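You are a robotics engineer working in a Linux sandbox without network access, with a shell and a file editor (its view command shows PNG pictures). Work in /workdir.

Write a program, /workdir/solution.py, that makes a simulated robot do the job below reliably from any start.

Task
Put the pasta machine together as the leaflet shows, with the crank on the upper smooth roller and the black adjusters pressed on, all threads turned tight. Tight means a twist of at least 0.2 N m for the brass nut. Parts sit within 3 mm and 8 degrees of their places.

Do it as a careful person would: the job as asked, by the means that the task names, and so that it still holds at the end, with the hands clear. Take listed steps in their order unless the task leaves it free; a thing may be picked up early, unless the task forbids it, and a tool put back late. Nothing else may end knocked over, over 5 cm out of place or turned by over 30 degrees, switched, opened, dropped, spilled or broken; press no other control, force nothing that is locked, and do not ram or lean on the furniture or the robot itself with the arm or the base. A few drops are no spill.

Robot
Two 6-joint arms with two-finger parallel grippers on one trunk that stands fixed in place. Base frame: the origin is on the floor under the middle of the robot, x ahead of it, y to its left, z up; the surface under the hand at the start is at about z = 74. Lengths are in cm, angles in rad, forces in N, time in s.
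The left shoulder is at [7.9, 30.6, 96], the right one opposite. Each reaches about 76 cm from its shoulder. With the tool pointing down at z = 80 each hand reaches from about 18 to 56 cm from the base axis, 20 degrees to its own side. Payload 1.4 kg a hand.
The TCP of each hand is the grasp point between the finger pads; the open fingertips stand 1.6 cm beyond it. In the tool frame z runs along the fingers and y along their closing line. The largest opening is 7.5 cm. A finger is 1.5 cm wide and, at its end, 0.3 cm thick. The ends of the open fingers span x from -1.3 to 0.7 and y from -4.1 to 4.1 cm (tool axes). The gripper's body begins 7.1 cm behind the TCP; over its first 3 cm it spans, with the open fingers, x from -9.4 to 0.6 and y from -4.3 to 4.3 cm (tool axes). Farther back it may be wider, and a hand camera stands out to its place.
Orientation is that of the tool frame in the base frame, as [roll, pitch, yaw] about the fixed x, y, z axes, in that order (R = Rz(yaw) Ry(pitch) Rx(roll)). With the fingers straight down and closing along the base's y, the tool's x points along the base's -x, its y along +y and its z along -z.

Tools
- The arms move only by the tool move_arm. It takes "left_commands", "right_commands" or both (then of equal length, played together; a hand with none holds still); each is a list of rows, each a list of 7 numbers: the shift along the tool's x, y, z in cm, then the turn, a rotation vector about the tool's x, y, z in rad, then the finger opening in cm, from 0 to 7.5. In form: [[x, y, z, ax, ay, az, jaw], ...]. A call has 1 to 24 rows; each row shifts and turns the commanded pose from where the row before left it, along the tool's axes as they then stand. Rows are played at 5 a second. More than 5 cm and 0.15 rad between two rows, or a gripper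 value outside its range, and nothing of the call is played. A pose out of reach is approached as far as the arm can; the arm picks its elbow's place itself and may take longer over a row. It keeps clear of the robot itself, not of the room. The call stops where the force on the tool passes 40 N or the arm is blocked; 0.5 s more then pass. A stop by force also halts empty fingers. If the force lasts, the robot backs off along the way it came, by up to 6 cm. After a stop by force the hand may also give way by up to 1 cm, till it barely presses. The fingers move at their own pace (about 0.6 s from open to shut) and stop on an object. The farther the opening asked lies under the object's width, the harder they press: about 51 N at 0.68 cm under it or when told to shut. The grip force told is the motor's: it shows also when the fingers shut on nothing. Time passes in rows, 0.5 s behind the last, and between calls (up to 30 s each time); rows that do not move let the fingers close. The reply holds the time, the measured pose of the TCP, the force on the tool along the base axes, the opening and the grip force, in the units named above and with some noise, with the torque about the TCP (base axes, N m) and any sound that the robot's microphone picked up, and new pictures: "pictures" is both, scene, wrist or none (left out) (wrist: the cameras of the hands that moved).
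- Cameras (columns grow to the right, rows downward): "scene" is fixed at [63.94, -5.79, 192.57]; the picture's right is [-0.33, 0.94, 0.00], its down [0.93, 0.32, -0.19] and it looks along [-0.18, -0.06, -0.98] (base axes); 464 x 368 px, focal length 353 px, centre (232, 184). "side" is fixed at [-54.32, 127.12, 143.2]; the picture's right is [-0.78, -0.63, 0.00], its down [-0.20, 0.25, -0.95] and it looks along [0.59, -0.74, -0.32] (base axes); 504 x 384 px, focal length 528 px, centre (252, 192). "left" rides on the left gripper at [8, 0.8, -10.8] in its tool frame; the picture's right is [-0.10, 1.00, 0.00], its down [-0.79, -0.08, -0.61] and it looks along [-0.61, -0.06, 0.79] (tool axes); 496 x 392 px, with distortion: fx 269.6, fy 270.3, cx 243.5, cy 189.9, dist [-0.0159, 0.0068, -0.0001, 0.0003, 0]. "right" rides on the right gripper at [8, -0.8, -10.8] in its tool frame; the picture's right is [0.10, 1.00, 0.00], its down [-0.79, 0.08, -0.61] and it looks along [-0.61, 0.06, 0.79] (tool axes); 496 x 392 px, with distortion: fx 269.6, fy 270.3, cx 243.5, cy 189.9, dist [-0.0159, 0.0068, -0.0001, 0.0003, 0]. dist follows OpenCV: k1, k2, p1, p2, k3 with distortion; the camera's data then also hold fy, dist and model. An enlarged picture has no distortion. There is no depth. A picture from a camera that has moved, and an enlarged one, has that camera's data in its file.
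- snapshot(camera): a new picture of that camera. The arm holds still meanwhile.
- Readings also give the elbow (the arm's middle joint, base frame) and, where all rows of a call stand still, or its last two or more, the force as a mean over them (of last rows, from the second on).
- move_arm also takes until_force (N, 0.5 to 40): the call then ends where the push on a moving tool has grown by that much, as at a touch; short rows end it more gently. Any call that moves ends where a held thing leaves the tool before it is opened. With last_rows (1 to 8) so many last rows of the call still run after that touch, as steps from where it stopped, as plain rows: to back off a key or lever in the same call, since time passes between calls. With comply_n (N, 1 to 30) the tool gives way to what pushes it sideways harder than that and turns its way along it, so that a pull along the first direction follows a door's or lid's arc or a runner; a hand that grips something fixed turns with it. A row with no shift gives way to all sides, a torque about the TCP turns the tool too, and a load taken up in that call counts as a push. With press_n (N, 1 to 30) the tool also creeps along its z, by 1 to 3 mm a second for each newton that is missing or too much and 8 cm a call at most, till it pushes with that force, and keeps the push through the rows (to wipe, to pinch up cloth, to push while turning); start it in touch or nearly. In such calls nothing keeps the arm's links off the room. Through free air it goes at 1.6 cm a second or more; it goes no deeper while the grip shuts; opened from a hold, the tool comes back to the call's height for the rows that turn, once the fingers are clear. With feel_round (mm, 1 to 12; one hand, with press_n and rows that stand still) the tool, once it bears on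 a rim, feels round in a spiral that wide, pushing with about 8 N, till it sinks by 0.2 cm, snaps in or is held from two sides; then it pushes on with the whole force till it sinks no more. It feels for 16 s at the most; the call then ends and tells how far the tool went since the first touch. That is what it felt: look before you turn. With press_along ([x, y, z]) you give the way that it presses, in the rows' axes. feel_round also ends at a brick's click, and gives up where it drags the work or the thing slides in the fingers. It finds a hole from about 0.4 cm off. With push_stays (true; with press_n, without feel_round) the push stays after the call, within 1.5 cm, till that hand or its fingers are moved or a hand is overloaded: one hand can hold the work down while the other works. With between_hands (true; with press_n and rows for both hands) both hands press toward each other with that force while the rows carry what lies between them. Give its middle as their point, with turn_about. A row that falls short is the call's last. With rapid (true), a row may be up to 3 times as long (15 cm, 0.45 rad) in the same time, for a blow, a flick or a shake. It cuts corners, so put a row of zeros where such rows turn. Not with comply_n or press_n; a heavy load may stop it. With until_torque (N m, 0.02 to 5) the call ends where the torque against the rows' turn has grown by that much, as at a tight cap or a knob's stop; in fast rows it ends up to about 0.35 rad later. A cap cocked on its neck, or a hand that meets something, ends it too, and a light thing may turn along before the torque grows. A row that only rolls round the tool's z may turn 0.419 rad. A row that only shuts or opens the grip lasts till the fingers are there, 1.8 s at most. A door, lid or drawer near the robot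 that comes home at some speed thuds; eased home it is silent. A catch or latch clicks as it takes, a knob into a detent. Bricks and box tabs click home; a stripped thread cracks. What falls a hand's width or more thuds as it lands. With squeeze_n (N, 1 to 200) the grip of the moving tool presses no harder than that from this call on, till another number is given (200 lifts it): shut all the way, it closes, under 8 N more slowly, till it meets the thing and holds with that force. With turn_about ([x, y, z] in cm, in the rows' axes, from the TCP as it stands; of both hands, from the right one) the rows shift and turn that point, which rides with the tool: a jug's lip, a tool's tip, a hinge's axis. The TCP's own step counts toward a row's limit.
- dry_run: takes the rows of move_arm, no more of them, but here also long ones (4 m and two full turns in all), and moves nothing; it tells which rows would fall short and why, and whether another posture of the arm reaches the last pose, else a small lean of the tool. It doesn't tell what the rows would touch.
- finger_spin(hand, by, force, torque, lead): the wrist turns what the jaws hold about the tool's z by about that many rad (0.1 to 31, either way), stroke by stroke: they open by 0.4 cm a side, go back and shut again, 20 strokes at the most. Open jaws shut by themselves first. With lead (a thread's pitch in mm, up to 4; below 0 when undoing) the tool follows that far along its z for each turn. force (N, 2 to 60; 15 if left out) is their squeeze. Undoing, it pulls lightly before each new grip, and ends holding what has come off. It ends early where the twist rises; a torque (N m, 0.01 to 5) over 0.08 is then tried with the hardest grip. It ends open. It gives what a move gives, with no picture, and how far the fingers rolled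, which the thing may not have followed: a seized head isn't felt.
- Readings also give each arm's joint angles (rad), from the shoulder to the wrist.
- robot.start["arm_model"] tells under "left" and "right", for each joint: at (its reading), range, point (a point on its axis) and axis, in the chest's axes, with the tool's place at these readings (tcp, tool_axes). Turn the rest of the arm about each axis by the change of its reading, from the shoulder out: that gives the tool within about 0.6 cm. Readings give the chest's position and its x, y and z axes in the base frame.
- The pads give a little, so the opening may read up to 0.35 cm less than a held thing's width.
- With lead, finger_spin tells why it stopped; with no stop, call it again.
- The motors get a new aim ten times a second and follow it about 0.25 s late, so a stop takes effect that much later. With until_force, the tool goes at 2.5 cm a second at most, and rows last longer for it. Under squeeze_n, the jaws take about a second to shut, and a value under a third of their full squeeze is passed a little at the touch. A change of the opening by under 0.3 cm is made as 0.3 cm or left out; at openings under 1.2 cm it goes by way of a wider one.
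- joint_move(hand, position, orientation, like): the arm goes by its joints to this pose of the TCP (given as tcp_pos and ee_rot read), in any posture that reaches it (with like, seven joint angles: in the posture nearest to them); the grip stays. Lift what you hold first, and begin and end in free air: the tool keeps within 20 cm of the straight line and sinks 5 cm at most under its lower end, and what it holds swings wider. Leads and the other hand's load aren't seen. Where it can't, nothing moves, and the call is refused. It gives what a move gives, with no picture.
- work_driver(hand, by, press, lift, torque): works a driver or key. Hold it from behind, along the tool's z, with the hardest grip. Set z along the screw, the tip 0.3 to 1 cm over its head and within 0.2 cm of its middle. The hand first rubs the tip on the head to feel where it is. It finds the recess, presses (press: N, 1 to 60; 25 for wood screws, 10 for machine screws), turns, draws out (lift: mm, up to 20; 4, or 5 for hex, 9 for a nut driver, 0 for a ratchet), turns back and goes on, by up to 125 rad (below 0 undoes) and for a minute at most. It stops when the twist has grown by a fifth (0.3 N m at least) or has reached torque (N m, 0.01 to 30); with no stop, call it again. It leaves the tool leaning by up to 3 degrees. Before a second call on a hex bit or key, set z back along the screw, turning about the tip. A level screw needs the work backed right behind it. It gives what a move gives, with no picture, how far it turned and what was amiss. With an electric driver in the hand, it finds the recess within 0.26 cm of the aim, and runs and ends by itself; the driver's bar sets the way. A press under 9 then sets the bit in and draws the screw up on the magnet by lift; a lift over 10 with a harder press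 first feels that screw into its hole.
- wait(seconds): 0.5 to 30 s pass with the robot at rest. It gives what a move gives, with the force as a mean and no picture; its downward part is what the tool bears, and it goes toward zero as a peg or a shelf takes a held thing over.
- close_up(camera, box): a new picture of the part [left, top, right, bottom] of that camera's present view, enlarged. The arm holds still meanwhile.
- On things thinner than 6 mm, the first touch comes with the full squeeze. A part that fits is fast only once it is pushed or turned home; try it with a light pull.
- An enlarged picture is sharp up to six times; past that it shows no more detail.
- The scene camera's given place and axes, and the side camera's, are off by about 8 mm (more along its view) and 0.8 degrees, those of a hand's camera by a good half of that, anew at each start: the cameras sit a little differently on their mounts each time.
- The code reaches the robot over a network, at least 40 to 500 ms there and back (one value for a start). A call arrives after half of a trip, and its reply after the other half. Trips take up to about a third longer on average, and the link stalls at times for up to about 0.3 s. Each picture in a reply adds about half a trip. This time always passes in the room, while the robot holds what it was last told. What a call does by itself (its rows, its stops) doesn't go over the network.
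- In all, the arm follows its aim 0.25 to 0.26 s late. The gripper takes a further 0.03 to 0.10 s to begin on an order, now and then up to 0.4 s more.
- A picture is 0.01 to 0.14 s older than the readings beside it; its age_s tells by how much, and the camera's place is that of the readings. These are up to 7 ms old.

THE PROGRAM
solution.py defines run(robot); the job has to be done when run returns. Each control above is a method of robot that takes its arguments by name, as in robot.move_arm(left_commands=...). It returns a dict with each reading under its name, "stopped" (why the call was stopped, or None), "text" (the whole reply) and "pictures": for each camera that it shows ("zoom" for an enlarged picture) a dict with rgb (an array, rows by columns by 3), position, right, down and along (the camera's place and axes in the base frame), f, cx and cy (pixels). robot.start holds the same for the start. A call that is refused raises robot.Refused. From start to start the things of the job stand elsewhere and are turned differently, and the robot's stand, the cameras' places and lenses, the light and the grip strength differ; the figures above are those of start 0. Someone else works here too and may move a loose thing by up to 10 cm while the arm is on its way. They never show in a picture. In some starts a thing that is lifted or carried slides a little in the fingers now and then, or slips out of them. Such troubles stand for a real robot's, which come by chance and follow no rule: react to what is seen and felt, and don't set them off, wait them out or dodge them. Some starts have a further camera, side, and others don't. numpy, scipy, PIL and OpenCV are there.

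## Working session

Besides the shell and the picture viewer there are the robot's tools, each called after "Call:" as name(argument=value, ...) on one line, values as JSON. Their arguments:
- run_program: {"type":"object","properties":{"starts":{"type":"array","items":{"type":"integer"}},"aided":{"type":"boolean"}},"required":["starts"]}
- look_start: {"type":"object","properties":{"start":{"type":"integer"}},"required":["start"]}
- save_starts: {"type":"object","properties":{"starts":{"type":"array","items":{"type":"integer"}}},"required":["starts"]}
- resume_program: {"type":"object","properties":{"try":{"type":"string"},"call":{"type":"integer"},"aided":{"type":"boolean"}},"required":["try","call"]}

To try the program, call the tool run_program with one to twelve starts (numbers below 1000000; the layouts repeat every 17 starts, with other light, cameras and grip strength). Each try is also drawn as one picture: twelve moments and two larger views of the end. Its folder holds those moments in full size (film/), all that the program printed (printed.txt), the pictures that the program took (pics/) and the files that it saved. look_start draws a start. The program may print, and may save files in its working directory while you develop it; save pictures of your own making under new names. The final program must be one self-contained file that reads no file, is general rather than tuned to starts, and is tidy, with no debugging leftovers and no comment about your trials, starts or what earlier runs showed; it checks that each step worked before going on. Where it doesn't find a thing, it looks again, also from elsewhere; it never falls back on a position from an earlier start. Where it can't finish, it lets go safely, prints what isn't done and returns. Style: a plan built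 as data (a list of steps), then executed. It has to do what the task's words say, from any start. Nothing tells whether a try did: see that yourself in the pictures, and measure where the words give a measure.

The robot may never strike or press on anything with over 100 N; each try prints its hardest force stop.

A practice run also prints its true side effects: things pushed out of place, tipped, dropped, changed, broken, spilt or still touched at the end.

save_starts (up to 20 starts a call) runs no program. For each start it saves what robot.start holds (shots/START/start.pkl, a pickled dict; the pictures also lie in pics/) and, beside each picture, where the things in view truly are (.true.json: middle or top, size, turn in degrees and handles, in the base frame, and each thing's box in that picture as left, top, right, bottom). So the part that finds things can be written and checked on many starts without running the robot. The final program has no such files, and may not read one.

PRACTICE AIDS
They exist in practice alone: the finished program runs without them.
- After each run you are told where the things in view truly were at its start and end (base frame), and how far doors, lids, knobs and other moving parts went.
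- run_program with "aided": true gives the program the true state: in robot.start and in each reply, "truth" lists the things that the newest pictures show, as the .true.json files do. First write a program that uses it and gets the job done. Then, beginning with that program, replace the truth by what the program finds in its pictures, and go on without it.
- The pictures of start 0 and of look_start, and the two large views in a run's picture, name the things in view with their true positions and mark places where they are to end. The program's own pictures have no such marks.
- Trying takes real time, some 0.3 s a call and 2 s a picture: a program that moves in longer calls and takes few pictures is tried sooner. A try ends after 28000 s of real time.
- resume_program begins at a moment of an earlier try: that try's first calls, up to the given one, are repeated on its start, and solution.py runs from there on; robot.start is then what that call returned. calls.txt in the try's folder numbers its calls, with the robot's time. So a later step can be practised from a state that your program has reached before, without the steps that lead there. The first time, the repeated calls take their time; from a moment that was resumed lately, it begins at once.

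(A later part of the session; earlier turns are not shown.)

```bash
cd /workdir; cat src/m_seat.py
```

```text
# ---------------------------------------------------------------- seating a part in the machine

class Seat:
    """Where a part belongs in the machine's frame, and the straight way in.

    gates are the heights over the seat at which the part can catch (at the first also by ledge lower), rest is the
    height to which it sinks by itself, shy is an offset that keeps it off its neighbours till the last gate,
    push lists the forces that send it home, and rolls are the turns about the way in with which it is put on.
    A watched seat takes only such grips as let the hand's camera see the machine."""

    def __init__(self, name, kind, T, gates, out=EZ, ledge=0.0, rest=0.0, shy=(0, 0, 0), most_lean=math.pi, push=(), rolls=(0.0,), watched=True):
        self.name, self.kind, self.T, self.gates, self.out, self.ledge, self.watched = name, kind, T, gates, out, ledge, watched
        self.rest, self.shy, self.most_lean, self.push = rest, np.array(shy, float), most_lean, push
        self.entries = [T @ turn(out, roll) for roll in rolls]

    def stations(self, world, thing, holder=None):
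        way = world.machine[:3, :3] @ self.out * (self.gates[0] + HOVER)
        most_lean = self.most_lean + 8 * DEG * bool(holder)
        return [Station(world, thing, world.machine @ T, way, True, self.watched, most_lean, holder) for T in self.entries]


HOVER = 1.2
PROBES = [math.sqrt(max(0, k - 2)) * np.array([math.cos(2.4 * k), math.sin(2.4 * k)]) for k in range(32)]


def fetch(world, seat):
    """Gets a part for this seat into a hand that can seat it, regripping on the table if need be."""
    for arm in world.arms.values():
        if arm.held:
            look_at_held(world, arm)
            T = handiest(seat.stations(world, arm.held, arm), world.obstacles()) if arm.held.kind is seat.kind else None
            if T is not None:
                return use(world, arm), T
            put_away(world, arm)
    is_found = lambda least: any(t.score > least for t in world.loose(seat.kind))
    if not is_found(0.6):
        look_over_table(world)
    if not is_found(0.6 if seat.kind in world.fallen or any(kind is seat.kind for kind, _ in world.refuted) else 0.0):
        search_closely(world, seat.kind)
    for thing in in_the_way(world, world.machine, [t for t in world.loose() if t.fell and t.score > 0.6]):
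        set_aside(world, thing)
    for _ in range(10):
        things, options = sorted(world.loose(seat.kind), key=lambda t: t.score < 0.6), []
        if not things:
            raise Trouble(f"no {seat.kind.name} is in sight")
        for thing in things:
            chain = plan_move(world, thing, seat.stations(world, thing))
            if chain:
                price = len(chain) + chain[0][0].best[chain[0][1]] / 8 + 3 * (thing.score < 0.6)
                options.append((price, len(options), thing, chain))
                if price < 2:
                    break
        if not options:
            make_room(world, things)
            continue
        _, _, thing, chain = min(options)
        start, column, station = chain[0]
        arm, T, grip = start.choice(column)
        if pick(world, use(world, arm), thing, T, grip):
            if station.final:
                return arm, station.choice(column)[1]
            put_down(world, arm, station.choice(column)[1])
    raise Trouble(f"no grip works for the {seat.kind.name}")


class Seating:
    """A held part on its way into a seat."""

    def __init__(self, world, arm, seat, T):
        self.world, self.arm, self.seat, self.thing = world, arm, seat, arm.held
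        wanted = inv(world.machine) @ T
        self.T = min((seat.kind.twin_nearest(entry, wanted) for entry in seat.entries), key=lambda entry: gap(entry, wanted)[1])
        self.hold, self.width = arm.hold, arm.width
        self.across = np.array([axis for axis in np.eye(3) if not axis @ seat.out])
        self.target, self.bias, self.tapped, self.highest = np.zeros(3), np.zeros(3), None, {}

    def tool(self, height, aside=(0, 0, 0), twist=0.0):
        """The tool's pose with the part at this height over its seat."""
        T = nudge(self.T, np.concatenate([height * self.seat.out + aside, twist * self.seat.out]))
        return self.world.machine @ T @ inv(self.arm.grasp)

    @property
    def place(self):
        """The offset of the part's tip from its seat, in the machine's axes."""
        return (inv(self.world.machine) @ self.arm.tool @ self.arm.grasp)[:3, 3] - self.T[:3, 3]

    @property
    def height(self):
        return self.place @ self.seat.out

    @property
    def aside(self):
        return self.place - self.height * self.seat.out

    @property
    def tilt(self):
        return rotvec(inv(self.world.machine) @ self.arm.tool @ self.arm.grasp @ inv(self.T))

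    def picture(self):
        """A picture of the part and its seat, already used to place the machine."""
        world, arm = self.world, self.arm
        around = apply(world.machine, self.T[:3, 3] + np.array([(x, y, z) for x in (-4, 4) for y in (-6, 6) for z in (-3, 2)]))
        view = world.close_up(arm, np.vstack([apply(arm.tool @ arm.grasp, arm.held.shape.corners), around]), 1.0)
        if not world.sight_machine(arm, view):
            seen = world.shows_machine(arm, arm.tool[None])[0] and look_at_machine(world, arm) or look_at_machine(world, None)
            if self.seat.watched and not seen:
                raise Trouble("the machine is not where it was")
            view.T = arm.camera
        return view

    def fit_part(self, view, offset, along, sideways):
        """Fits the part near this offset from its seat, with given doubts along its way in and across it."""
        world, arm = self.world, self.arm
        T = arm.tool @ arm.grasp
        T = pose(apply(world.machine, self.T[:3, 3] + offset), T[:3, :3])
        cov = spread(np.where(self.seat.out, along, sideways), 1.5, world.machine)
        return world.sight_held(arm, view, [T], cov, T[:3, 3])

    def look_in_touch(self, gate):
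        """A part that rests on a gate is at a known height; seen from above, that tells its distance from the camera."""
        view, ray = self.picture(), self.sight
        slope = ray @ self.seat.out
        body = self.fit_part(view, self.place, 0.15, 0.15)
        if abs(slope) > 0.3:
            resting = self.fit_part(view, self.place + ray * (gate - self.height) / slope, 0.05 + 0.01 * self.seat.kind.shape.radius, 0.2)
            body = resting if resting.support > body.support - 0.05 else body
        if body.support > 0.45:
            self.arm.hold = inv(view.T) @ body.T
        trace("  in touch", self.place, self.tilt / DEG)

    def move(self, heights, aside, twist=0.0, step=0.6, **options):
        path, start = [], self.arm.tool
        for height in np.atleast_1d(heights):
            path += self.arm.line(self.tool(height, aside, twist), step, start)
            start = self.tool(height, aside, twist)
        done = self.arm.follow(path, **{"free": False, **options})
        check_hold(self.world, self.arm)
        trace("  move", np.array(heights), aside, "%.1f" % (twist / DEG), "->", self.place, self.tilt / DEG, self.arm.reply[self.arm.hand + "_wrist_force"])
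        return done

    def approach(self):
        travel(self.world, self.arm, self.tool(self.seat.gates[0] + HOVER, self.seat.shy), rest=2)
        check_hold(self.world, self.arm)
        look_at_held(self.world, self.arm, freedom=0.5, view=self.picture())
        tools = np.array([self.tool(self.seat.rest), self.tool(self.seat.gates[0])])
        room = clearance(self.world, self.arm, tools, self.arm.width, self.world.obstacles())
        trace("approach room", room, self.arm.kin.margin(tools), self.place, self.tilt / DEG)
        if room.min() < -0.25 or self.arm.kin.margin(tools).min() < -0.01:
            raise Trouble(f"{self.seat.name} has shifted too far in the fingers")
        if np.linalg.norm(self.aside - self.seat.shy) > 0.6 or np.linalg.norm(self.tilt) > 5 * DEG:
            self.move(self.seat.gates[0] + HOVER, self.seat.shy, free=True, rest=2)
            look_at_held(self.world, self.arm, freedom=0.5, view=self.picture())
        self.hold, self.arm.heard = self.arm.hold, ""

    @property
    def is_beside(self):
        return np.linalg.norm(self.aside) > (1.5 if self.seat.kind is GUARD else 0.8)

    def foot(self, gate):
        """The lowest height at which the part can catch on a gate."""
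        return gate - self.seat.ledge * (gate == self.seat.gates[0])

    def is_past(self, gate):
        floor = max(g for g in (*self.seat.gates, self.seat.rest) if g < gate)
        return self.height < self.foot(gate) - min(0.55 * (gate - floor), 0.7) and not self.is_beside

    @property
    def sight(self):
        """The camera's line of sight to the part, in the machine's axes."""
        return unit(self.T[:3, 3] + self.place - apply(inv(self.world.machine), self.arm.camera[:3, 3]))

    def probe(self, count):
        """A place on a spiral round the believed one, drawn out along the camera's line of sight."""
        sight, spot = self.across @ self.sight, PROBES[count] * (0.075 if self.seat.kind.shape.radius > 3 else 0.06)
        return (spot + 0.6 * sight * (spot @ sight)) @ self.across

    def feel_gate(self, gate):
        """Sets the part down off the middle of a gate, so that its height is known well enough to tell a shallow drop."""
        wanted = 0.65 * unit(np.cross(self.seat.out, self.sight))
        for _ in range(3):
            self.move(gate + 0.9, wanted - self.bias, free=True, rest=2)
            self.move([gate + 0.3, gate - 1.0], wanted - self.bias, step=0.45)
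            self.bias += 0.65 * (self.aside - wanted)
            if np.linalg.norm(self.aside - wanted) < 0.3:
                self.look_in_touch(gate)
                break
        self.move(gate + 1.0, self.aside)
        self.move(gate + 1.0, -self.bias, free=True)

    def tap(self, gate, count):
        """Sets the part down lightly on a gate, each time at another place round the believed one."""
        first = gate == self.seat.gates[0]
        on_rod = not first and self.seat.kind in (FRAME, BAR)
        twist = PROBES[count][0] / 90 if on_rod else PROBES[-count][1] / 300 * (count > 4 and self.seat.ledge > 0)
        if first and self.tapped == gate:
            self.bias = np.clip(self.bias + 0.65 * (self.aside - self.target), -1.0, 1.0)
        self.target, self.tapped = self.probe(count), gate
        aside, depth = self.target - self.bias * first, 1.4 + 0.12 * min(count, 12) * on_rod - 0.35 * (self.seat.kind is GUARD)
        if self.is_beside:
            self.move(self.seat.gates[0] + 1.0, self.aside)
        if count:
            self.move(max(gate + (1.0 if first else 0.75), self.height + 0.5), aside, twist, free=first)
        self.sink_to(gate + 0.7, self.seat.shy)
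        if first or not self.is_beside:
            self.move([gate + 0.3, self.foot(gate) - depth][int(self.height < gate + 0.3):], aside, twist, 0.45)
            self.press_on(gate, twist)

    def press_on(self, gate, twist):
        """A part that has sunk lower than it rests on a gate, and meets no force, is held up only by its sideways strain."""
        if not (self.is_past(gate) or self.is_beside):
            self.highest[gate] = max(self.highest[gate], self.height)
            force = self.world.machine[:3, :3] @ self.seat.out @ self.arm.reply[self.arm.hand + "_wrist_force"]
            if force < 2.5 and self.height < self.highest[gate] - (gate - self.foot(gate)) - 0.15:
                self.move(self.height - 1.5, self.aside, twist, 0.45)

    def sink_to(self, height, aside):
        """Lowers the part along its guides; where it sticks, it is eased back and pushed from another side."""
        stalls = 0
        while self.height > height + 0.6 and not self.is_beside:
            before = self.height
            if stalls == 6:
                raise Trouble(f"{self.seat.name} jams")
            if stalls:
                self.move([before + 0.5, before - 2.5][stalls == 1:], self.aside / 2 + 2 * self.probe(stalls + 1), step=0.5)
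            else:
                self.move(max(height, before - 3.5), aside, step=0.9)
            stalls = stalls + 1 if self.height > before - 0.25 else 0

    def insert(self):
        """Takes the part home, or else back out."""
        try:
            self.feed()
        except Trouble:
            if self.arm.held:
                self.withdraw()
            raise

    def feed(self):
        taps, self.tapped = dict.fromkeys(self.seat.gates, 0), None
        self.highest = {gate: gate for gate in taps}
        if self.seat.gates[0] - self.seat.rest < 0.8:
            self.feel_gate(self.seat.gates[0])
        while not self.is_past(self.seat.gates[-1]):
            gate = next(gate for gate in taps if not self.is_past(gate))
            if taps[gate] == len(PROBES):
                raise Trouble(f"{self.seat.name} does not go in")
            self.tap(gate, taps[gate])
            if not self.is_past(gate) and self.seat.kind is GUARD and taps[gate] % 3 == 2:
                self.move(self.height + 0.8, self.seat.shy)
                look_at_held(self.world, self.arm, view=self.picture())
            elif not self.is_past(gate) and (taps[gate] < 3 or taps[gate] % 3 == 0):
                nearest = min((gate, self.foot(gate)), key=lambda height: abs(height - self.height))
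                self.look_in_touch(nearest if abs(nearest - self.height) < 0.45 else self.height)
            taps[gate] += 1
        self.sink_to(self.seat.rest + 0.3, self.aside / 2)
        self.arm.load = 0.0
        self.move(self.seat.rest - 1.2, self.aside / 2, step=0.45)
        point, way = self.arm.grasp[:3, 3], -self.world.machine[:3, :3] @ self.seat.out
        self.thing.snapped = press(self.arm, self.tool(self.height - 0.2, self.aside / 2), way, point, self.seat.push)

    def withdraw(self):
        self.arm.relax()
        self.arm.load = self.seat.kind.weight
        self.move(max(self.height, self.seat.gates[0] + 2 * HOVER), self.aside, step=0.9)

    def release(self):
        self.thing.seat = self.seat.kind.twin_nearest(self.seat.T, self.T)
        self.world.filled[self.seat] = self.thing
        if self.thing not in self.world.things:
            self.world.things.append(self.thing)
        let_go(self.arm, self.width + RELEASE + 0.1)

    def take_again(self, height):
        """Grips the part anew where it has caught on its way in."""
        world, arm, thing = self.world, self.arm, self.thing
        arm.hold, thing.seat = self.hold, moved(thing.seat, height * self.seat.out)
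        travel(world, arm, self.tool(height) @ shift(z=-STAND_OFF), self.width + RELEASE + 0.1, rest=2)
        confirm_machine(world, arm)
        arm.reach(self.tool(height), 0.2, tries=2)
        close_fingers(arm, self.width)
        arm.held, thing.seat = world.filled.pop(self.seat), None
        check_hold(world, arm)
        look_at_held(world, arm, freedom=0.5, view=self.picture())


def measure(world, arm, thing, out=EZ, heights=(0.0,)):
    """How far a hand's camera shows a part out of its seat, and how well the picture bears that out."""
    poses = [world.machine @ moved(thing.seat, height * out) for height in heights]
    view = world.close_up(arm, apply(poses[0], thing.shape.corners), 4.0)
    rows = world.calibration.hand_rows(arm.hand, arm.kin, arm.q, arm.torque, view.T)
    camera = Unknown(view.T, world.calibration.expect(rows) + spread(0.1, 0.2))
    others = [Body(shape, P) for shape, P in world.built([thing])] + world.riders(arm, camera)
    fit([(view, camera)], others + [Body(thing.shape, poses[0], matched=False)], (16, 12, 8, 5, 3, 2))
    cov = spread(np.where(out, 0.3, 0.04), np.where(out * (thing.kind is CRANK), 5.0, 1.0), world.machine)
    body = None
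    for T in poses:
        if body is None or body.support < 0.7:
            other = locate(view, thing.shape, T, cov, T[:3, 3], [(b.shape, b.T) for b in others])
            body = other if body is None or other.support > body.support + 0.05 else body
    offset = (inv(world.machine) @ body.T - thing.seat)[:3, 3]
    trace("measure", thing.kind.name, "support %.2f seen %d" % (body.support, body.seen), offset, world.machine[:3, :3].T @ body.where.offset[3:] / DEG)
    snap("measure", view, others + [body])
    return offset @ out, body.support


def height_in(world, arm, seat, heights, first_look=0):
    """How far the part stands out of its seat, seen from here or else from other sides."""
    thing, glimpses = world.filled[seat], 0
    for looks in range(first_look, first_look + 4):
        if looks:
            look_from_elsewhere(world, arm, apply(world.machine @ thing.seat, thing.shape.outline), [thing])
            confirm_machine(world, arm)
        height, support = measure(world, arm, thing, seat.out, heights)
        glimpses += support > 0.5
        if support > (0.64 if seat.kind.sure > 0.6 else 0.5) or glimpses == 3:
            thing.proven = height < seat.rest + 0.25
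            return height
    world.forget(thing)
    raise Trouble(f"{seat.name} is not in its place")


def is_reversed(world, arm, bar):
    """Whether a seated bar has its pin at the wrong end; it is looked at from the side while that is in doubt."""
    lead = bar.pin[0] - bar.pin[1]
    for _ in range(4):
        if abs(lead) > 0.45:
            break
        look_from_elsewhere(world, arm, apply(world.machine @ bar.seat, bar.shape.outline), [bar])
        view = world.close_up(arm, apply(world.machine @ bar.seat, bar.shape.corners), 3.0)
        if world.sight_machine(arm, view) and abs(unit(view.T[:3, 3] - apply(world.machine, bar.seat[:3, 3])) @ world.machine[:3, 1]) < 0.85:
            evidence = pin_evidence(view, world.machine @ bar.seat, world.built([bar]) + [(hand_shape(arm.width), arm.tool)])
            lead += evidence[0] - evidence[1]
            trace("pin at seat", evidence, lead)
    return lead < -0.1


def install(world, seat):
    """Fetches a part, puts it into its seat and looks whether it is home."""
    heights = (seat.rest, *seat.gates[-2:])
    is_home = lambda height: height < seat.rest + 0.25 or seat.kind in (NUT, ADJUSTER, CRANK)
    if seat in world.filled:
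        if not is_home(height_in(world, use(world, nearest_arm(world, seat)), seat, heights, first_look=1)):
            raise Trouble(f"{seat.name} is stuck on its way in")
        return
    arm, T = fetch(world, seat)
    seating = Seating(world, arm, seat, T)
    for attempt in range(3):
        try:
            if not attempt:
                seating.approach()
            seating.insert()
        except Slipped:
            print(f"{seat.name} has left the fingers")
            if np.linalg.norm(seating.aside) > 3:
                raise
        seating.release()
        height = height_in(world, arm, seat, heights)
        if is_home(height) and not (seat.kind is BAR and is_reversed(world, arm, seating.thing)):
            return
        seating.take_again(height)
        if is_home(height):
            seating.withdraw()
            arm.hold, arm.held.pin = arm.hold @ FLIPS[1], np.zeros(4)
            raise Trouble(f"{seat.name} is the wrong way round")
    seating.withdraw()
    raise Trouble(f"{seat.name} does not go home")


def nearest_arm(world, seat):
    return min(world.arms.values(), key=lambda arm: np.linalg.norm(arm.tool[:3, 3] - apply(world.machine, seat.T[:3, 3])))


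ENDS = (("guard", -ROD), ("crank", ROD))
SEATS = ([Seat(f"the side frame at the {end} end", FRAME, shift(x, 0, 1.2), (12.0, 0.62), watched=False) for end, x in ENDS[::-1]]
         + [Seat(f"the {tier} {kind.name}", kind, shift(0, y, z), (11.95 - z,), ledge=0.55)
            for tier, z in (("lower", 5.5), ("upper", 8.1)) for kind, y in ((SMOOTH, 3.5), (RIBBED, -3.5))]
         + [Seat(f"the {side} slide block at the {end} end", BLOCK, shift(x, y, 8.6), (2.1, 1.1))
            for side, y in (("rear", 3.5), ("front", -3.5)) for end, x in ENDS]
         + [Seat(f"the top bar at the {end} end", BAR, shift(x, 0, 10.8), (2.4, 0.6)) for end, x in ENDS]
         + [Seat(f"the brass nut at the {end} end", NUT, shift(x, 0, 11.95), (1.25,), rest=0.67, most_lean=2 * DEG) for end, x in ENDS]
         + [Seat("the gear guard", GUARD, shift(-11.3, 0, 1.2), (10.8, 0.62), shy=(-0.3, 0, 0))]
         + [Seat(f"the adjuster at the {end} end", ADJUSTER, shift(x, 3.5, 12.0), (1.0,), most_lean=2 * DEG, push=(5, 10, 15, 20, 24))
            for end, x in ENDS]
         + [Seat("the crank", CRANK, shift(9.1, 3.5, 8.1), (2.1,), out=EX, push=(4,), rolls=(QUARTER, -QUARTER))])
```

```bash
cd /workdir; cat src/m_handle.py; cat src/o_run.py
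```

```text
# ---------------------------------------------------------------- picking up and putting down

def look_at_held(world, arm, grasps=None, freedom=1.0, view=None):
    """Finds how the held thing sits in the fingers, searching more widely if it has slid."""
    view = view or world.close_up(arm, apply(arm.tool @ arm.grasp, arm.held.shape.corners), 1.5)
    poses, fits = [arm.tool @ grasp for grasp in grasps or [arm.grasp]], []
    for scale in (freedom, 3.0):
        cov = spread(scale * np.array([0.25, 0.1, 0.25]), scale * np.array([2.0, 4.0, 2.0]), arm.tool)
        fits.append(world.sight_held(arm, view, poses, cov, arm.tool[:3, 3]))
        if fits[0].support > 0.62:
            break
    best = fits[-1] if fits[-1].support > fits[0].support + 0.06 else fits[0]
    if best.support > 0.35:
        arm.hold = inv(view.T) @ best.T
    return best.support


def refute(world, thing):
    world.forget(thing)
    world.refuted += [(thing.kind, thing.sighted_at), (thing.kind, thing.centre)]


def examine(world, thing):
    """Places a loose thing anew by a look from above, or else strikes it out."""
    thing.examined, arm = True, arm_beside(world, thing.centre)
    look_from_elsewhere(world, arm, apply(thing.T, thing.shape.outline), [thing])
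    if not world.sight_thing(arm, thing):
        refute(world, thing)
        raise Trouble(f"the {thing.kind.name} is not where it was")


def arm_beside(world, point):
    """The arm on whose side a point lies, with the other one out of its way."""
    return use(world, min(world.arms.values(), key=lambda arm: np.linalg.norm(arm.kin.root - point)))


def search_closely(world, kind):
    """Looks for a missing part with the hands' cameras: in and round the machine, where one fell, and then all over the table."""
    patch = np.array([(x, y, 1.0) for x in np.linspace(-7, 7, 6) for y in np.linspace(-7, 7, 6)])
    places = [apply(world.machine, (x, 0, 1.2)) for x in (0, 0, -13, 13)] + world.drops.get(kind, [])[-1:]
    for place in places + [(x, y, world.level) for y in (-40, -20, 0, 20, 40, -57, 57) for x in (38, 58)]:
        points = patch + place
        if world.on_table(points.mean(0)):
            arm = arm_beside(world, points.mean(0))
            look_from_elsewhere(world, arm, points[world.obstacles().distance(points) > 0.3])
            if world.scan(arm, kind, points.mean(0)):
                return


def close_fingers(arm, width):
    """Shuts the fingers on a thing of about this width; step by step, so that a bad bite does not flick it away."""
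    if width > 1.2:
        jaws = [jaw for jaw in width + np.array([0.95, 0.6, 0.25, -0.1, -0.45]) if jaw < arm.jaw - 0.3]
        arm.jaw = float(jaws[-1])
        arm.play([[0, 0, 0, 0, 0, 0, float(jaw)] for jaw in jaws])
        while arm.jaw > 0.7 and arm.width < arm.jaw + 0.15:
            arm.grip(arm.jaw - 0.35)
    arm.grip(0.0)


def pick(world, arm, thing, T, grip):
    """Takes a loose thing; gives False, with the hand still empty, if another grip is due.

    A grip that comes to nothing stays on the list of letdowns, which makes it dearer from then on."""
    kind, planned = thing.kind, T @ grip.T
    world.letdowns.append((arm, planned))
    try:
        travel(world, arm, planned @ shift(z=-STAND_OFF), grip.width + grip.slack, rest=2)
    except NoWay:
        return False
    if not world.sight_thing(arm, thing):
        examine(world, thing)
        return False
    T = kind.levelled(kind.twin_nearest(thing.T, T))
    tool = T @ grip.T
    distance, angle = gap(tool, planned)
    room = clearance(world, arm, world.raised(kind.shape, T) @ grip.T, grip.width + grip.slack, world.obstacles([thing]))[0]
    trace("pick", arm.hand, kind.name, "off %.2f %.1f room %.2f margin %.2f" % (distance, angle / DEG, room, arm.kin.margin(tool)[0]))
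    if distance > 1.5 or angle > 12 * DEG:
        world.letdowns.pop()
        return False
    if arm.kin.margin(tool)[0] < 0 or room < -0.1:
        return False
    if arm.reach(tool @ shift(z=-2.2), 0.25) > 0.8:
        return False
    if arm.reach(tool, 0.2, tries=2) > 0.45 and arm.reach(tool, 0.4, tries=4) > 0.55:
        trace("POOR: pick miss", arm.miss(tool))
        arm.glide(tool @ shift(z=-STAND_OFF), 1.2, free=False)
        return False
    slip = inv(arm.tool) @ tool
    trace("closing", slip[:3, 3])
    slip = pose(slip[:3, 3] * (1, 0, 1), rot(rotvec(slip) * EY))
    close_fingers(arm, grip.width)
    if arm.width < max(0.25, 0.6 * grip.width - 0.2) or arm.width > grip.width + 1.2:
        let_go(arm, grip.width + grip.slack + 0.5)
        raise Trouble(f"the fingers missed the {kind.name}")
    world.letdowns.pop()
    grasps = [slip @ inv(grip.settled), slip @ inv(grip.T)]
    arm.held, arm.hold, arm.load, arm.gripped = thing, inv(arm.mount) @ grasps[0], kind.weight, grip
    arm.glide(moved(arm.tool, (0, 0, 2.8)), 0.9, rest=2)
    check_hold(world, arm)
    support = look_at_held(world, arm, grasps[:1 + grip.poor])
    if support < 0.76 and kind.shape.radius < 2.5 and is_turned_over(world, arm, support):
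        trace("POOR: TURNED OVER")
        thing.T = tool @ arm.grasp
        put_away(world, arm)
    return bool(arm.held)


def is_turned_over(world, arm, support):
    """Whether a small part fits the picture of the fingers much better with another side up."""
    hold, centre = arm.hold, pose(arm.held.shape.centre)
    grasps = [arm.grasp @ centre @ turn(axis, k * QUARTER) @ inv(centre) for axis in (EX, EY) for k in (1, 2, 3)]
    if look_at_held(world, arm, grasps) < support + 0.1:
        arm.hold = hold
    return arm.hold is not hold


class Slipped(Trouble):
    """A part has left the fingers."""


def lose(world, arm):
    """Notes that the held thing has fallen; gives its name."""
    thing, arm.held, arm.load = arm.held, None, 0.0
    trace("LOST", thing.kind.name, apply(arm.tool @ arm.grasp, thing.shape.centre))
    world.forget(thing)
    world.fallen.add(thing.kind)
    world.drops.setdefault(thing.kind, []).append((*arm.tool[:2, 3], world.level))
    return thing.kind.name


def check_hold(world, arm):
    if arm.held and arm.width < 0.25:
        raise Slipped(f"the {lose(world, arm)} slipped out of the fingers")


def let_go(arm, opening, way=None):
    """Takes the strain off the arm, opens the fingers and draws them away, straight back unless a way is given."""
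    arm.relax()
    arm.held, arm.load = None, 0.0
    arm.grip(opening)
    arm.glide(moved(arm.tool, -STAND_OFF * arm.tool[:3, 2] if way is None else way), 1.2, free=False)


def put_down(world, arm, T):
    """Stands the held thing on the table, at T or a twin of it."""
    thing = arm.held
    tools = T @ thing.kind.twins @ inv(arm.grasp)
    room = np.minimum(arm.kin.margin(tools), 0.3) - 0.1 * np.arccos(-tools[:, 2, 2].clip(-1, 1))
    tool = thing.kind.twin_nearest(T, T) @ inv(arm.grasp) if arm.kin.margin(T @ inv(arm.grasp))[0] > 0.02 else tools[room.argmax()]
    travel(world, arm, moved(tool, (0, 0, 2.5)))
    check_hold(world, arm)
    look_at_held(world, arm, freedom=0.5)
    tool = thing.kind.twin_nearest(T, tool @ arm.grasp) @ inv(arm.grasp)
    arm.glide(moved(tool, (0, 0, 0.5)), 1.0)
    arm.load = 0.0
    arm.glide(moved(tool, (0, 0, -0.45)), 0.35, free=False, rest=2)
    landed = arm.tool @ arm.grasp
    trace("put", thing.kind.name, landed[:3, 3] - T[:3, 3])
    thing.T, thing.cov = moved(landed, (0, 0, world.level - apply(landed, thing.shape.corners)[:, 2].min())), spread((0.2, 0.2, 0.1), 2)
    thing.fell, thing.score = False, 1.0
    let_go(arm, arm.width + max(1.0, arm.gripped.slack))


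def put_away(world, arm):
    """Stands the held thing on any free spot, or else back where it was taken from."""
    for spared in (world.reserved(), ()):
        T = handiest(free_spots(world, arm.held, spared, holder=arm), world.obstacles())
        if T is not None:
            break
    put_down(world, use(world, arm), arm.held.T if T is None else T)


def use(world, arm):
    """Gets the other arm out of the way."""
    park(world, arm.partner)
    return arm


def set_aside(world, thing, spared=()):
    """Moves a loose part to a free spot within easy reach, after any that are in the way."""
    thing.shifts += 1
    for _ in range(6):
        chain = plan_move(world, thing, None, spared)
        if chain is None:
            make_room(world, [thing])
            continue
        start, column, spot = chain[0]
        arm, T, grip = start.choice(column)
        if pick(world, use(world, arm), thing, T, grip):
            return put_down(world, arm, spot.choice(column)[1])
    raise Trouble(f"no grip works for the {thing.kind.name}")


def make_room(world, things):
    """Takes away a part that keeps the hands from one of these; a doubtful one is first looked at from close by."""
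    for thing in things:
        if not thing.examined and (thing.fell or thing.score < 0.75):
            return examine(world, thing)
        blocker = blocker_of(world, thing)
        if blocker:
            return set_aside(world, blocker, [thing.centre + [(x, y, 0) for x in (-16, 8) for y in (-12, 12)]])
    for thing in [t for t in things if t.score < 0.7]:
        refute(world, thing)
    raise Trouble(f"no hand can get at the {things[0].kind.name}")
# ---------------------------------------------------------------- the plan

class Step:
    def __init__(self, goal, action, seat=None):
        self.goal, self.action, self.seat = goal, action, seat

    def take(self, world):
        self.action(world, *([self.seat] if self.seat else []))


def make_plan():
    fastenings = {NUT: ("tighten", tighten), ADJUSTER: ("press home", press_home), CRANK: ("settle", settle_crank)}
    plan = [Step("find the parts", look_over_table),
            Step("learn the errors of the arms", learn_arms),
            Step("bring the base within reach", bring_base_near),
            Step("gather the far parts", gather)]
    for seat in SEATS:
        plan.append(Step(f"fit {seat.name}", install, seat))
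        if seat.kind in fastenings:
            verb, action = fastenings[seat.kind]
            plan.append(Step(f"{verb} {seat.name}", action, seat))
    return plan + [Step("draw the hands back", draw_back)]


def draw_back(world):
    for arm in world.arms.values():
        park(world, arm)


def way_out(world, arm, opening):
    """The step that best takes the open fingers out of a tight place: straight back, or else upward."""
    back = -arm.tool[:3, 2]
    ways = [STAND_OFF * unit(back + rise * EZ) for rise in (0, 1, 20)]
    rooms = [clearance(world, arm, [moved(arm.tool, share * way) for share in (0.3, 0.6, 1)], opening, world.obstacles()) for way in ways]
    return ways[np.argmax(np.minimum(rooms, 0.5).sum(1) + (0.3, 0, 0))]


def get_clear(world):
    """Takes the strain off the arms, and empty fingers away from whatever they touch."""
    reply = world.robot.wait(seconds=0.5)
    for arm in world.arms.values():
        arm.note(reply)
        if arm.held and arm.width < 0.25:
            lose(world, arm)
        room = clearance(world, arm, arm.tool, arm.width, world.obstacles())[0]
        if not arm.held and room < 0.5:
            opening = max(arm.jaw, arm.width + RELEASE)
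            let_go(arm, opening, way_out(world, arm, opening))
        elif arm.adrift and room < 2:
            arm.glide(moved(arm.tool, (0, 0, 3)), 0.9, free=False)


def give_up(world, left):
    """Puts down what the hands hold, draws them back and says what is not done."""
    try:
        get_clear(world)
        for arm in world.arms.values():
            if arm.held:
                put_away(world, arm)
        draw_back(world)
    except Exception as trouble:
        print(f"while letting go: {trouble}")
    print("not done: " + "; ".join(step.goal for step in left))


def recover(world, step, setbacks):
    """Gets ready for another try: at first with a held part still in hand, later from fresh looks at table and machine."""
    get_clear(world)
    holders = [arm for arm in world.arms.values() if arm.held]
    if not holders or setbacks > 1 or step.action is not install:
        for arm in holders:
            put_away(world, arm)
        look_over_table(world)
    if setbacks > 1:
        for hand in HANDS:
            world.calibration.unsettle(hand)
        learn_arms(world, 2)


MOST_SETBACKS = 8


def run(robot):
    world, plan = World(robot), make_plan()
    carry_out(world, plan, set())


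def carry_out(world, plan, done):
    setbacks, upset = dict.fromkeys(plan, 0), False
    while left := [step for step in plan if step not in done or step.seat not in (None, *world.filled)]:
        step = left[0]
        done -= set(left)
        if setbacks[step] == MOST_SETBACKS:
            return give_up(world, left)
        try:
            if upset:
                recover(world, step, setbacks[step])
                upset = False
                continue
            trace("STEP", step.goal)
            step.take(world)
            done.add(step)
            checkpoint(world, [plan.index(s) for s in done])
        except Exception as trouble:
            print(f"{step.goal}: {trouble}")
            trace("TROUBLE", trouble, "" if isinstance(trouble, Trouble) else traceback.format_exc())
            setbacks[step] += 1
            upset = True
    print("the pasta machine is put together")
```

```bash
cd /workdir; cat src/n_job.py; cat dev/t_sv.py; cat dev/t_cal.py; cat dev/trace.py
```

```text
# ---------------------------------------------------------------- getting the table ready

def look_over_table(world):
    """Surveys the table, and again with the arms parked otherwise while parts are missing."""
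    unseen = clear_the_view(world, False)
    world.survey()
    for _ in range(2):
        if world.unfound() and unseen.any():
            unseen &= clear_the_view(world, unseen)
            world.survey()


def learn_arms(world, looks=6):
    for arm in world.arms.values():
        calibrate(world, arm, looks)


def swept_by(world, T):
    """The patch of table over which the base slides to this pose."""
    plate = BASE.shape.hulls[0]
    return np.vstack([apply(between(world.machine, T, s), plate) for s in (0, 0.5, 1)])


def in_the_way(world, T, things):
    patch = cv2.convexHull(swept_by(world, T)[:, :2].astype(np.float32))
    depth = lambda t: max(cv2.pointPolygonTest(patch, p[:2].tolist(), True) for p in apply(t.T, t.shape.outline))
    return [t for t in things if depth(t) > -1.6]


def rod_reach(world, T):
    """How far the farther rod is from the shoulder on its side."""
    rods = apply(T, [(-ROD, 0, 0), (ROD, 0, 0)])[:, :2]
    return max(np.linalg.norm(rods - arm.kin.root[:2], axis=1).min() for arm in world.arms.values())


def choose_berth(world):
    """A place for the base where a hand can stand straight over each rod, with little in the way."""
    racks, parts = [t for t in world.loose() if not t.kind.grips], [t for t in world.loose() if t.kind.grips]
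    floor = Floor(world, [(t.shape, t.T) for t in racks])
    facing = math.copysign(QUARTER, heading(world.machine))
    places = [pose((x, y, world.level), rot(EZ * (facing + a * DEG))) for x in range(37, 47, 2) for y in np.arange(-9, 10, 1.5) for a in (-12, -6, 0, 6, 12)]

    def price(T):
        room = floor.room(apply(T, BASE.shape.outline)).min()
        return (20 * len(in_the_way(world, T, racks)) + len(in_the_way(world, T, parts)) + 6 / (room + 0.1)
                + 0.6 * max(0, rod_reach(world, T) - 41) + 0.4 * max(0, 14 - world.inland(T[:3, 3])[0]) + 0.05 * abs(wrap(heading(T) - facing)) / DEG)

    return min((T for T in places if rod_reach(world, T) < 44.5), key=price)


def slide_base(world):
    """Takes the base by its two rods and slides it to its berth."""
    base = Thing(Sighting(BASE, world.machine, None, 1.0))
    ends = [Station(world, base, T, way=(0, 0, 0.1)) for T in (world.machine, world.berth)]
    obstacles = [world.obstacles(), Solids([(BASE.shape, world.berth)])]
    holds = {}
    for h, arm in enumerate(world.arms.values()):
        own = np.array([apply(world.machine, g.T[:3, 3])[1] * arm.kin.side < world.machine[1, 3] * arm.kin.side for g in BASE.grips])
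        for end, solids in zip(ends, obstacles):
            end.check(solids, [(h, 0, g) for g in np.flatnonzero(own & np.isfinite(end.costs[h, 0]))])
        costs = np.where(own, ends[0].costs[h, 0] + ends[1].costs[h, 0], np.inf)
        if not np.isfinite(costs.min()):
            raise Trouble(f"the {arm.hand} hand cannot get at the base")
        holds[arm] = BASE.grips[costs.argmin()].T
    for arm, hold in holds.items():
        travel(world, arm, world.machine @ hold @ shift(z=-STAND_OFF), 3.5, rest=2)
        look_at_machine(world, arm)
        arm.reach(world.machine @ hold, 0.3, tries=2)
    for arm in holds:
        close_fingers(arm, 0.8)
        if arm.width < 0.3:
            raise Trouble(f"the {arm.hand} hand missed its rod")
    rods = {arm: apply(inv(arm.tool), apply(world.machine @ hold, (0, 0, 0))) for arm, hold in holds.items()}
    holds = {arm: inv(world.machine) @ arm.tool for arm in holds}
    now, pull = world.machine, dict.fromkeys(holds, 0.0)
    for _ in range(4):
        count = math.ceil(gap(now, world.berth)[0] / 0.7 + 12 * gap(now, world.berth)[1]) + 2
        rows = {}
        for arm, hold in holds.items():
            path = arm.kin.solve(np.array([between(now, world.berth, (k + 1) / count) @ hold for k in range(count)]))[0]
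            pull[arm] += 2.5
            way = (world.berth @ hold - now @ hold)[:3, 3]
            rows[arm] = arm.rows(arm.aims(path, pull[arm] * way / max(1.0, np.linalg.norm(way)))[0])
        play_together(rows)
        now = pose_from_pair([apply(hold, rods[arm]) for arm, hold in holds.items()], [apply(arm.tool, rods[arm]) for arm in holds], world.level)
        trace("slide", now[:3, 3], heading(now) / DEG, [arm.reply[arm.hand + "_wrist_force"] for arm in holds])
        if gap(now, world.berth)[0] < 0.8 and gap(now, world.berth)[1] < 3 * DEG:
            break
    world.calibration.machine = now
    world.calibration.loosen(0.6, 2)
    for arm in holds:
        arm.relax()
    for arm in holds:
        let_go(arm, 3.5)
    world.berth = None


def pose_from_pair(own, found, level):
    """The pose on the table that takes two points of a body to where they were found."""
    angle = lambda pair: math.atan2(*(pair[1] - pair[0])[1::-1])
    R = rot(EZ * (angle(found) - angle(own)))
    return pose((*(np.mean(found, 0) - R @ np.mean(own, 0))[:2], level), R)


def bring_base_near(world):
    slides = 0
    while rod_reach(world, world.machine) >= 45:
        if (slides := slides + 1) > 3:
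            raise Trouble("the base does not come within reach")
        world.berth = choose_berth(world)
        trace("berth", world.berth[:3, 3], heading(world.berth) / DEG)
        for thing in in_the_way(world, world.berth, [t for t in world.loose() if t.kind.grips]):
            set_aside(world, thing)
        checkpoint(world, "cleared")
        slide_base(world)
        look_over_table(world)
        learn_arms(world, 2)


def gather(world):
    """Fetches forward the parts that the growing machine would cut off from the hands, or leave only bad grips on."""
    for thing in [t for t in world.loose() if t.kind.grips and t.kind is not FRAME and t.score > 0.6]:
        last = max(k for k, seat in enumerate(SEATS) if seat.kind is thing.kind)
        gone = {seat.kind for seat in SEATS[:last]} - {thing.kind}
        built = [(seat.kind.shape, world.machine @ seat.T) for seat in SEATS[:last]]
        cost = lambda more: Station(world, thing, thing.T).least_cost(world.obstacles([thing] + [t for t in world.loose() if t.kind in gone], more))
        later = cost(built)
        if later > 7 and later > cost([]) + 1.5:
            set_aside(world, thing)
from lib import *
cv2.setNumThreads(1)
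LOG=[]
def trace(*a): LOG.append(a)
def replay(run,k=0):
    """re-runs the k-th survey of a run from the first checkpoint's world"""
    f=sorted(glob.glob(f'/workdir/runs/{run}/state_*.pkl'),key=lambda f:int(f.split('_')[-1][:-4]))[0]
    w=restore(None,f); v=loadview(views(run)[k]); w.overview=lambda: v; w.things=[]; w.outline=None; w.has_machine=False; w.calibration=Calibration(74.); w.refuted=[]; w.fallen=set()
    for a in w.arms.values(): a.calibration=w.calibration
    w.survey(); return w,v
def report(w,s):
    tr=truth(s); line='%d'%s
    for k,n in KIT.items():
        f=w.loose(k); line+=' |'+k.name.split()[-1][:3]+(' MISS' if len(f)<n else '')
        for x in f:
            c=[t for t in tr if k.name in t['name']]; line+=' %02d'%(100*x.score)
            if c and k is not NUT:
                t=min(c,key=lambda t:np.linalg.norm(t['centre']-x.centre)); e=np.linalg.norm(t['centre']-x.centre); a=wrap((heading(x.T)-t['yaw']*DEG)*2*math.pi/k.rests[0].turns)*k.rests[0].turns/2/math.pi/DEG
                if (e>2.5 or abs(a)>6): line+='(%.1f,%.0f)'%(e,a)
    return line
if len(sys.argv)>1:
    for r in sys.argv[1:]:
        t0=time.time(); w,v=replay(r); print(report(w,int(r.split('start')[1])),'%.0fs'%(time.time()-t0))
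from lib import *
import lib
cv2.setNumThreads(1)
lib.record=lambda *a:None; lib.snap=lambda *a:None; lib.trace=lambda *a:None
def recs(run):
    f=open(f'../runs/{run}/rec.pkl','rb'); out=[]
    try:
        while 1: out.append(pickle.load(f))
    except EOFError: return out
def restore(f):
    class U(pickle.Unpickler):
        def persistent_load(s,n): return None if n=='ROBOT' else eval(n)
        def find_class(s,m,n): return globals()[n] if n in globals() and not m.startswith(('numpy','copy')) else super().find_class(m,n)
    return U(open(f,'rb')).load()
def load_view(f):
    d=pickle.load(open(f,'rb')); v=View.__new__(View); v.rgb=cv2.imdecode(d['rgb'],1); v.f,v.c,v.size,v.T=d['f'],d['c'],d['size'],d['T']; v.maps={}; v.paints=None; return v
def looks(run):
    L=[l.split() for l in open(f'../runs/{run}/log.txt') if ' sight ' in l]; R=[a for a in recs(run) if a[0]=='sight']; out={}
    for l,a in zip(L,R):
        if a[1]: out[int(l[0][1:])]=a
    return out
def first_state(run): return restore(sorted(glob.glob(f'../runs/{run}/state_*.pkl'),key=lambda f:int(f.split('_')[-1][:-4]))[0])
def broad(run):
    w=first_state(run); res=[]
    for c,a in list(looks(run).items())[:12]:
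        v=load_view(f'../runs/{run}/ov/{c:04d}_machine.pkl'); v.T=a[2]; arm=w.arms[a[1][0]]
        others=[(hand_shape(7.5),v.T@inv(arm.mount))]; t0=time.time()
        body=Body(BASE.shape,Unknown(np.eye(4),spread(.6,2.0),(0,0,4))); best=None
        for T in [np.eye(4)]+scatter(v,BASE.shape,np.eye(4),spread(.5,1.8),np.array([0,0,4.]),others):
            b=Body(BASE.shape,Unknown(np.eye(4),spread(.8,2.5),(0,0,4))); b.where.T=T
            fit([(v,None)],[b]+[Body(s,P,matched=False) for s,P in others],(6,4,3,3,2))
            if best is None or b.support>best.support: best=b
        o=best.where.offset
        res.append('%.2f>%.2f(%.1f,%.1f)'%(a[4],best.support,np.linalg.norm(o[:3]),np.linalg.norm(o[3:])/DEG))
    print(run[4:],' '.join(res),'%.1fs'%(time.time()-t0),flush=True)
def replay(run):
    w=first_state(run); res=[]; t0=time.time(); log=[]
    for t in w.things: t.fell=False
    lib.trace=lambda *a: log.append(a[2].split())
    for c,a in list(looks(run).items())[:12]:
        v=load_view(f'../runs/{run}/ov/{c:04d}_machine.pkl'); arm=w.arms[a[1][0]]; arm.read,arm.torque=a[1][1:]; log.clear()
        w.sight_machine(arm,v); res.append('|'.join('%s/%.0f'%(l[1][1:],float(l[5])) for l in log))
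    print(run[4:],' '.join(res),'%.0fs'%(time.time()-t0),'level %.2f'%w.level,flush=True)
if __name__=='__main__':
    for r in sys.argv[1:]: replay(r)
import pickle, sys, os, traceback
np.set_printoptions(precision=2,suppress=True,linewidth=200)
cv2.setNumThreads(1)
_LOG=open('log.txt','w',buffering=1); _REC=open('rec.pkl','wb'); _T0=time.time(); _N=[0,0,0.0]
def trace(*a): print('c%d p%d t%.0f'%tuple(_N),*a,file=_LOG)
def record(*a): pickle.dump(a,_REC); _REC.flush()
class Counted:
    def __init__(s,r): s.r=r; s.start=r.start; s.Refused=r.Refused
    def __getattr__(s,n):
        def call(**k):
            _N[0]+=1; out=getattr(s.r,n)(**k); _N[1]+=bool(out.get('pictures')); _N[2]=out.get('time',_N[2])
            odd=[l for l in out.get('text','').split('\n') if l and not l.startswith(('time','left_','right_','chest','stops so','left joints','right joints','picture','zoom','camera'))]
            if odd and n!='close_up' and n!='snapshot': trace('TEXT',odd,repr(out.get('heard')))
            return out
        return call
def _names():
    d={id(v):k for k,v in globals().items() if isinstance(v,(type,Kind,Shape)) and getattr(v,'__module__',__name__)==__name__}
    d.update({id(v.shape):k+'.shape' for k,v in globals().items() if isinstance(v,Kind)}); d.update({id(s):'SEATS[%d]'%k for k,s in enumerate(SEATS)}); return d
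def checkpoint(world,tag):
    if isinstance(tag,list): world._done=tag; tag=len(tag)
    names=_names()
    class P(pickle.Pickler):
        def persistent_id(s,o): return 'ROBOT' if o is world.robot else names.get(id(o))
        def reducer_override(s,o):
            return (getattr,(type(o),'__new__')) if False else NotImplemented
    with open('state_%d.pkl'%_N[0],'wb') as f: P(f,protocol=1).dump(world)
    trace('CHECKPOINT',tag,'real %.0f cpu %.0f'%(time.time()-_T0,time.process_time()))
def restore(robot,f):
    class U(pickle.Unpickler):
        def persistent_load(s,n): return robot if n=='ROBOT' else eval(n)
    return U(open(f,'rb')).load()
_run=run
def main(robot): _run(robot)
def resume(robot,f):
    world=restore(robot,f); plan=make_plan(); carry_out(world,plan,{plan[k] for k in world._done})
def run(robot):
    try: main(Counted(robot))
    except Exception: trace(traceback.format_exc()); print('CRASH')
    import resource; trace('END real %.0f cpu %.0f rss %d'%(time.time()-_T0,time.process_time(),resource.getrusage(0).ru_maxrss/1024))
def snap(tag,view,bodies):
    os.makedirs('ov',exist_ok=True); im=view.rgb[:,:,::-1].copy(); bl=Solids((b.shape,b.T) for b in bodies)
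    for b in bodies:
        if b.matched:
            e=view.visible(b.shape,b.T,bl,250)
            for p in view.project(apply(b.T,e[:,:3])): cv2.circle(im,(int(p[0]*8),int(p[1]*8)),5,(255,255,0),-1,cv2.LINE_AA,3)
    cv2.imwrite('ov/%04d_%s.jpg'%(_N[0],tag.replace(' ','_')),im)
    names=_names()
    pickle.dump(dict(rgb=cv2.imencode('.jpg',view.rgb,[cv2.IMWRITE_JPEG_QUALITY,96,cv2.IMWRITE_JPEG_SAMPLING_FACTOR,cv2.IMWRITE_JPEG_SAMPLING_FACTOR_444])[1],f=view.f,c=view.c,size=view.size,T=view.T,
        bodies=[(names.get(id(b.shape)) or b.shape.solid_list,b.T,b.matched) for b in bodies]),open('ov/%04d_%s.pkl'%(_N[0],tag.replace(' ','_')),'wb'))
def record_view(v):
    w=copy.copy(v); w.maps={}; w.paints=None; d=dict(w.__dict__); d['rgb']=cv2.imencode('.jpg',v.rgb,[cv2.IMWRITE_JPEG_QUALITY,97,cv2.IMWRITE_JPEG_SAMPLING_FACTOR,cv2.IMWRITE_JPEG_SAMPLING_FACTOR_444])[1]
    pickle.dump(d,open('view_%d.pkl'%_N[0],'wb'))
_print=print
def print(*a,file=None):
    _print(*a,file=file) if file else _print(' '.join(map(str,a))[:110])
```

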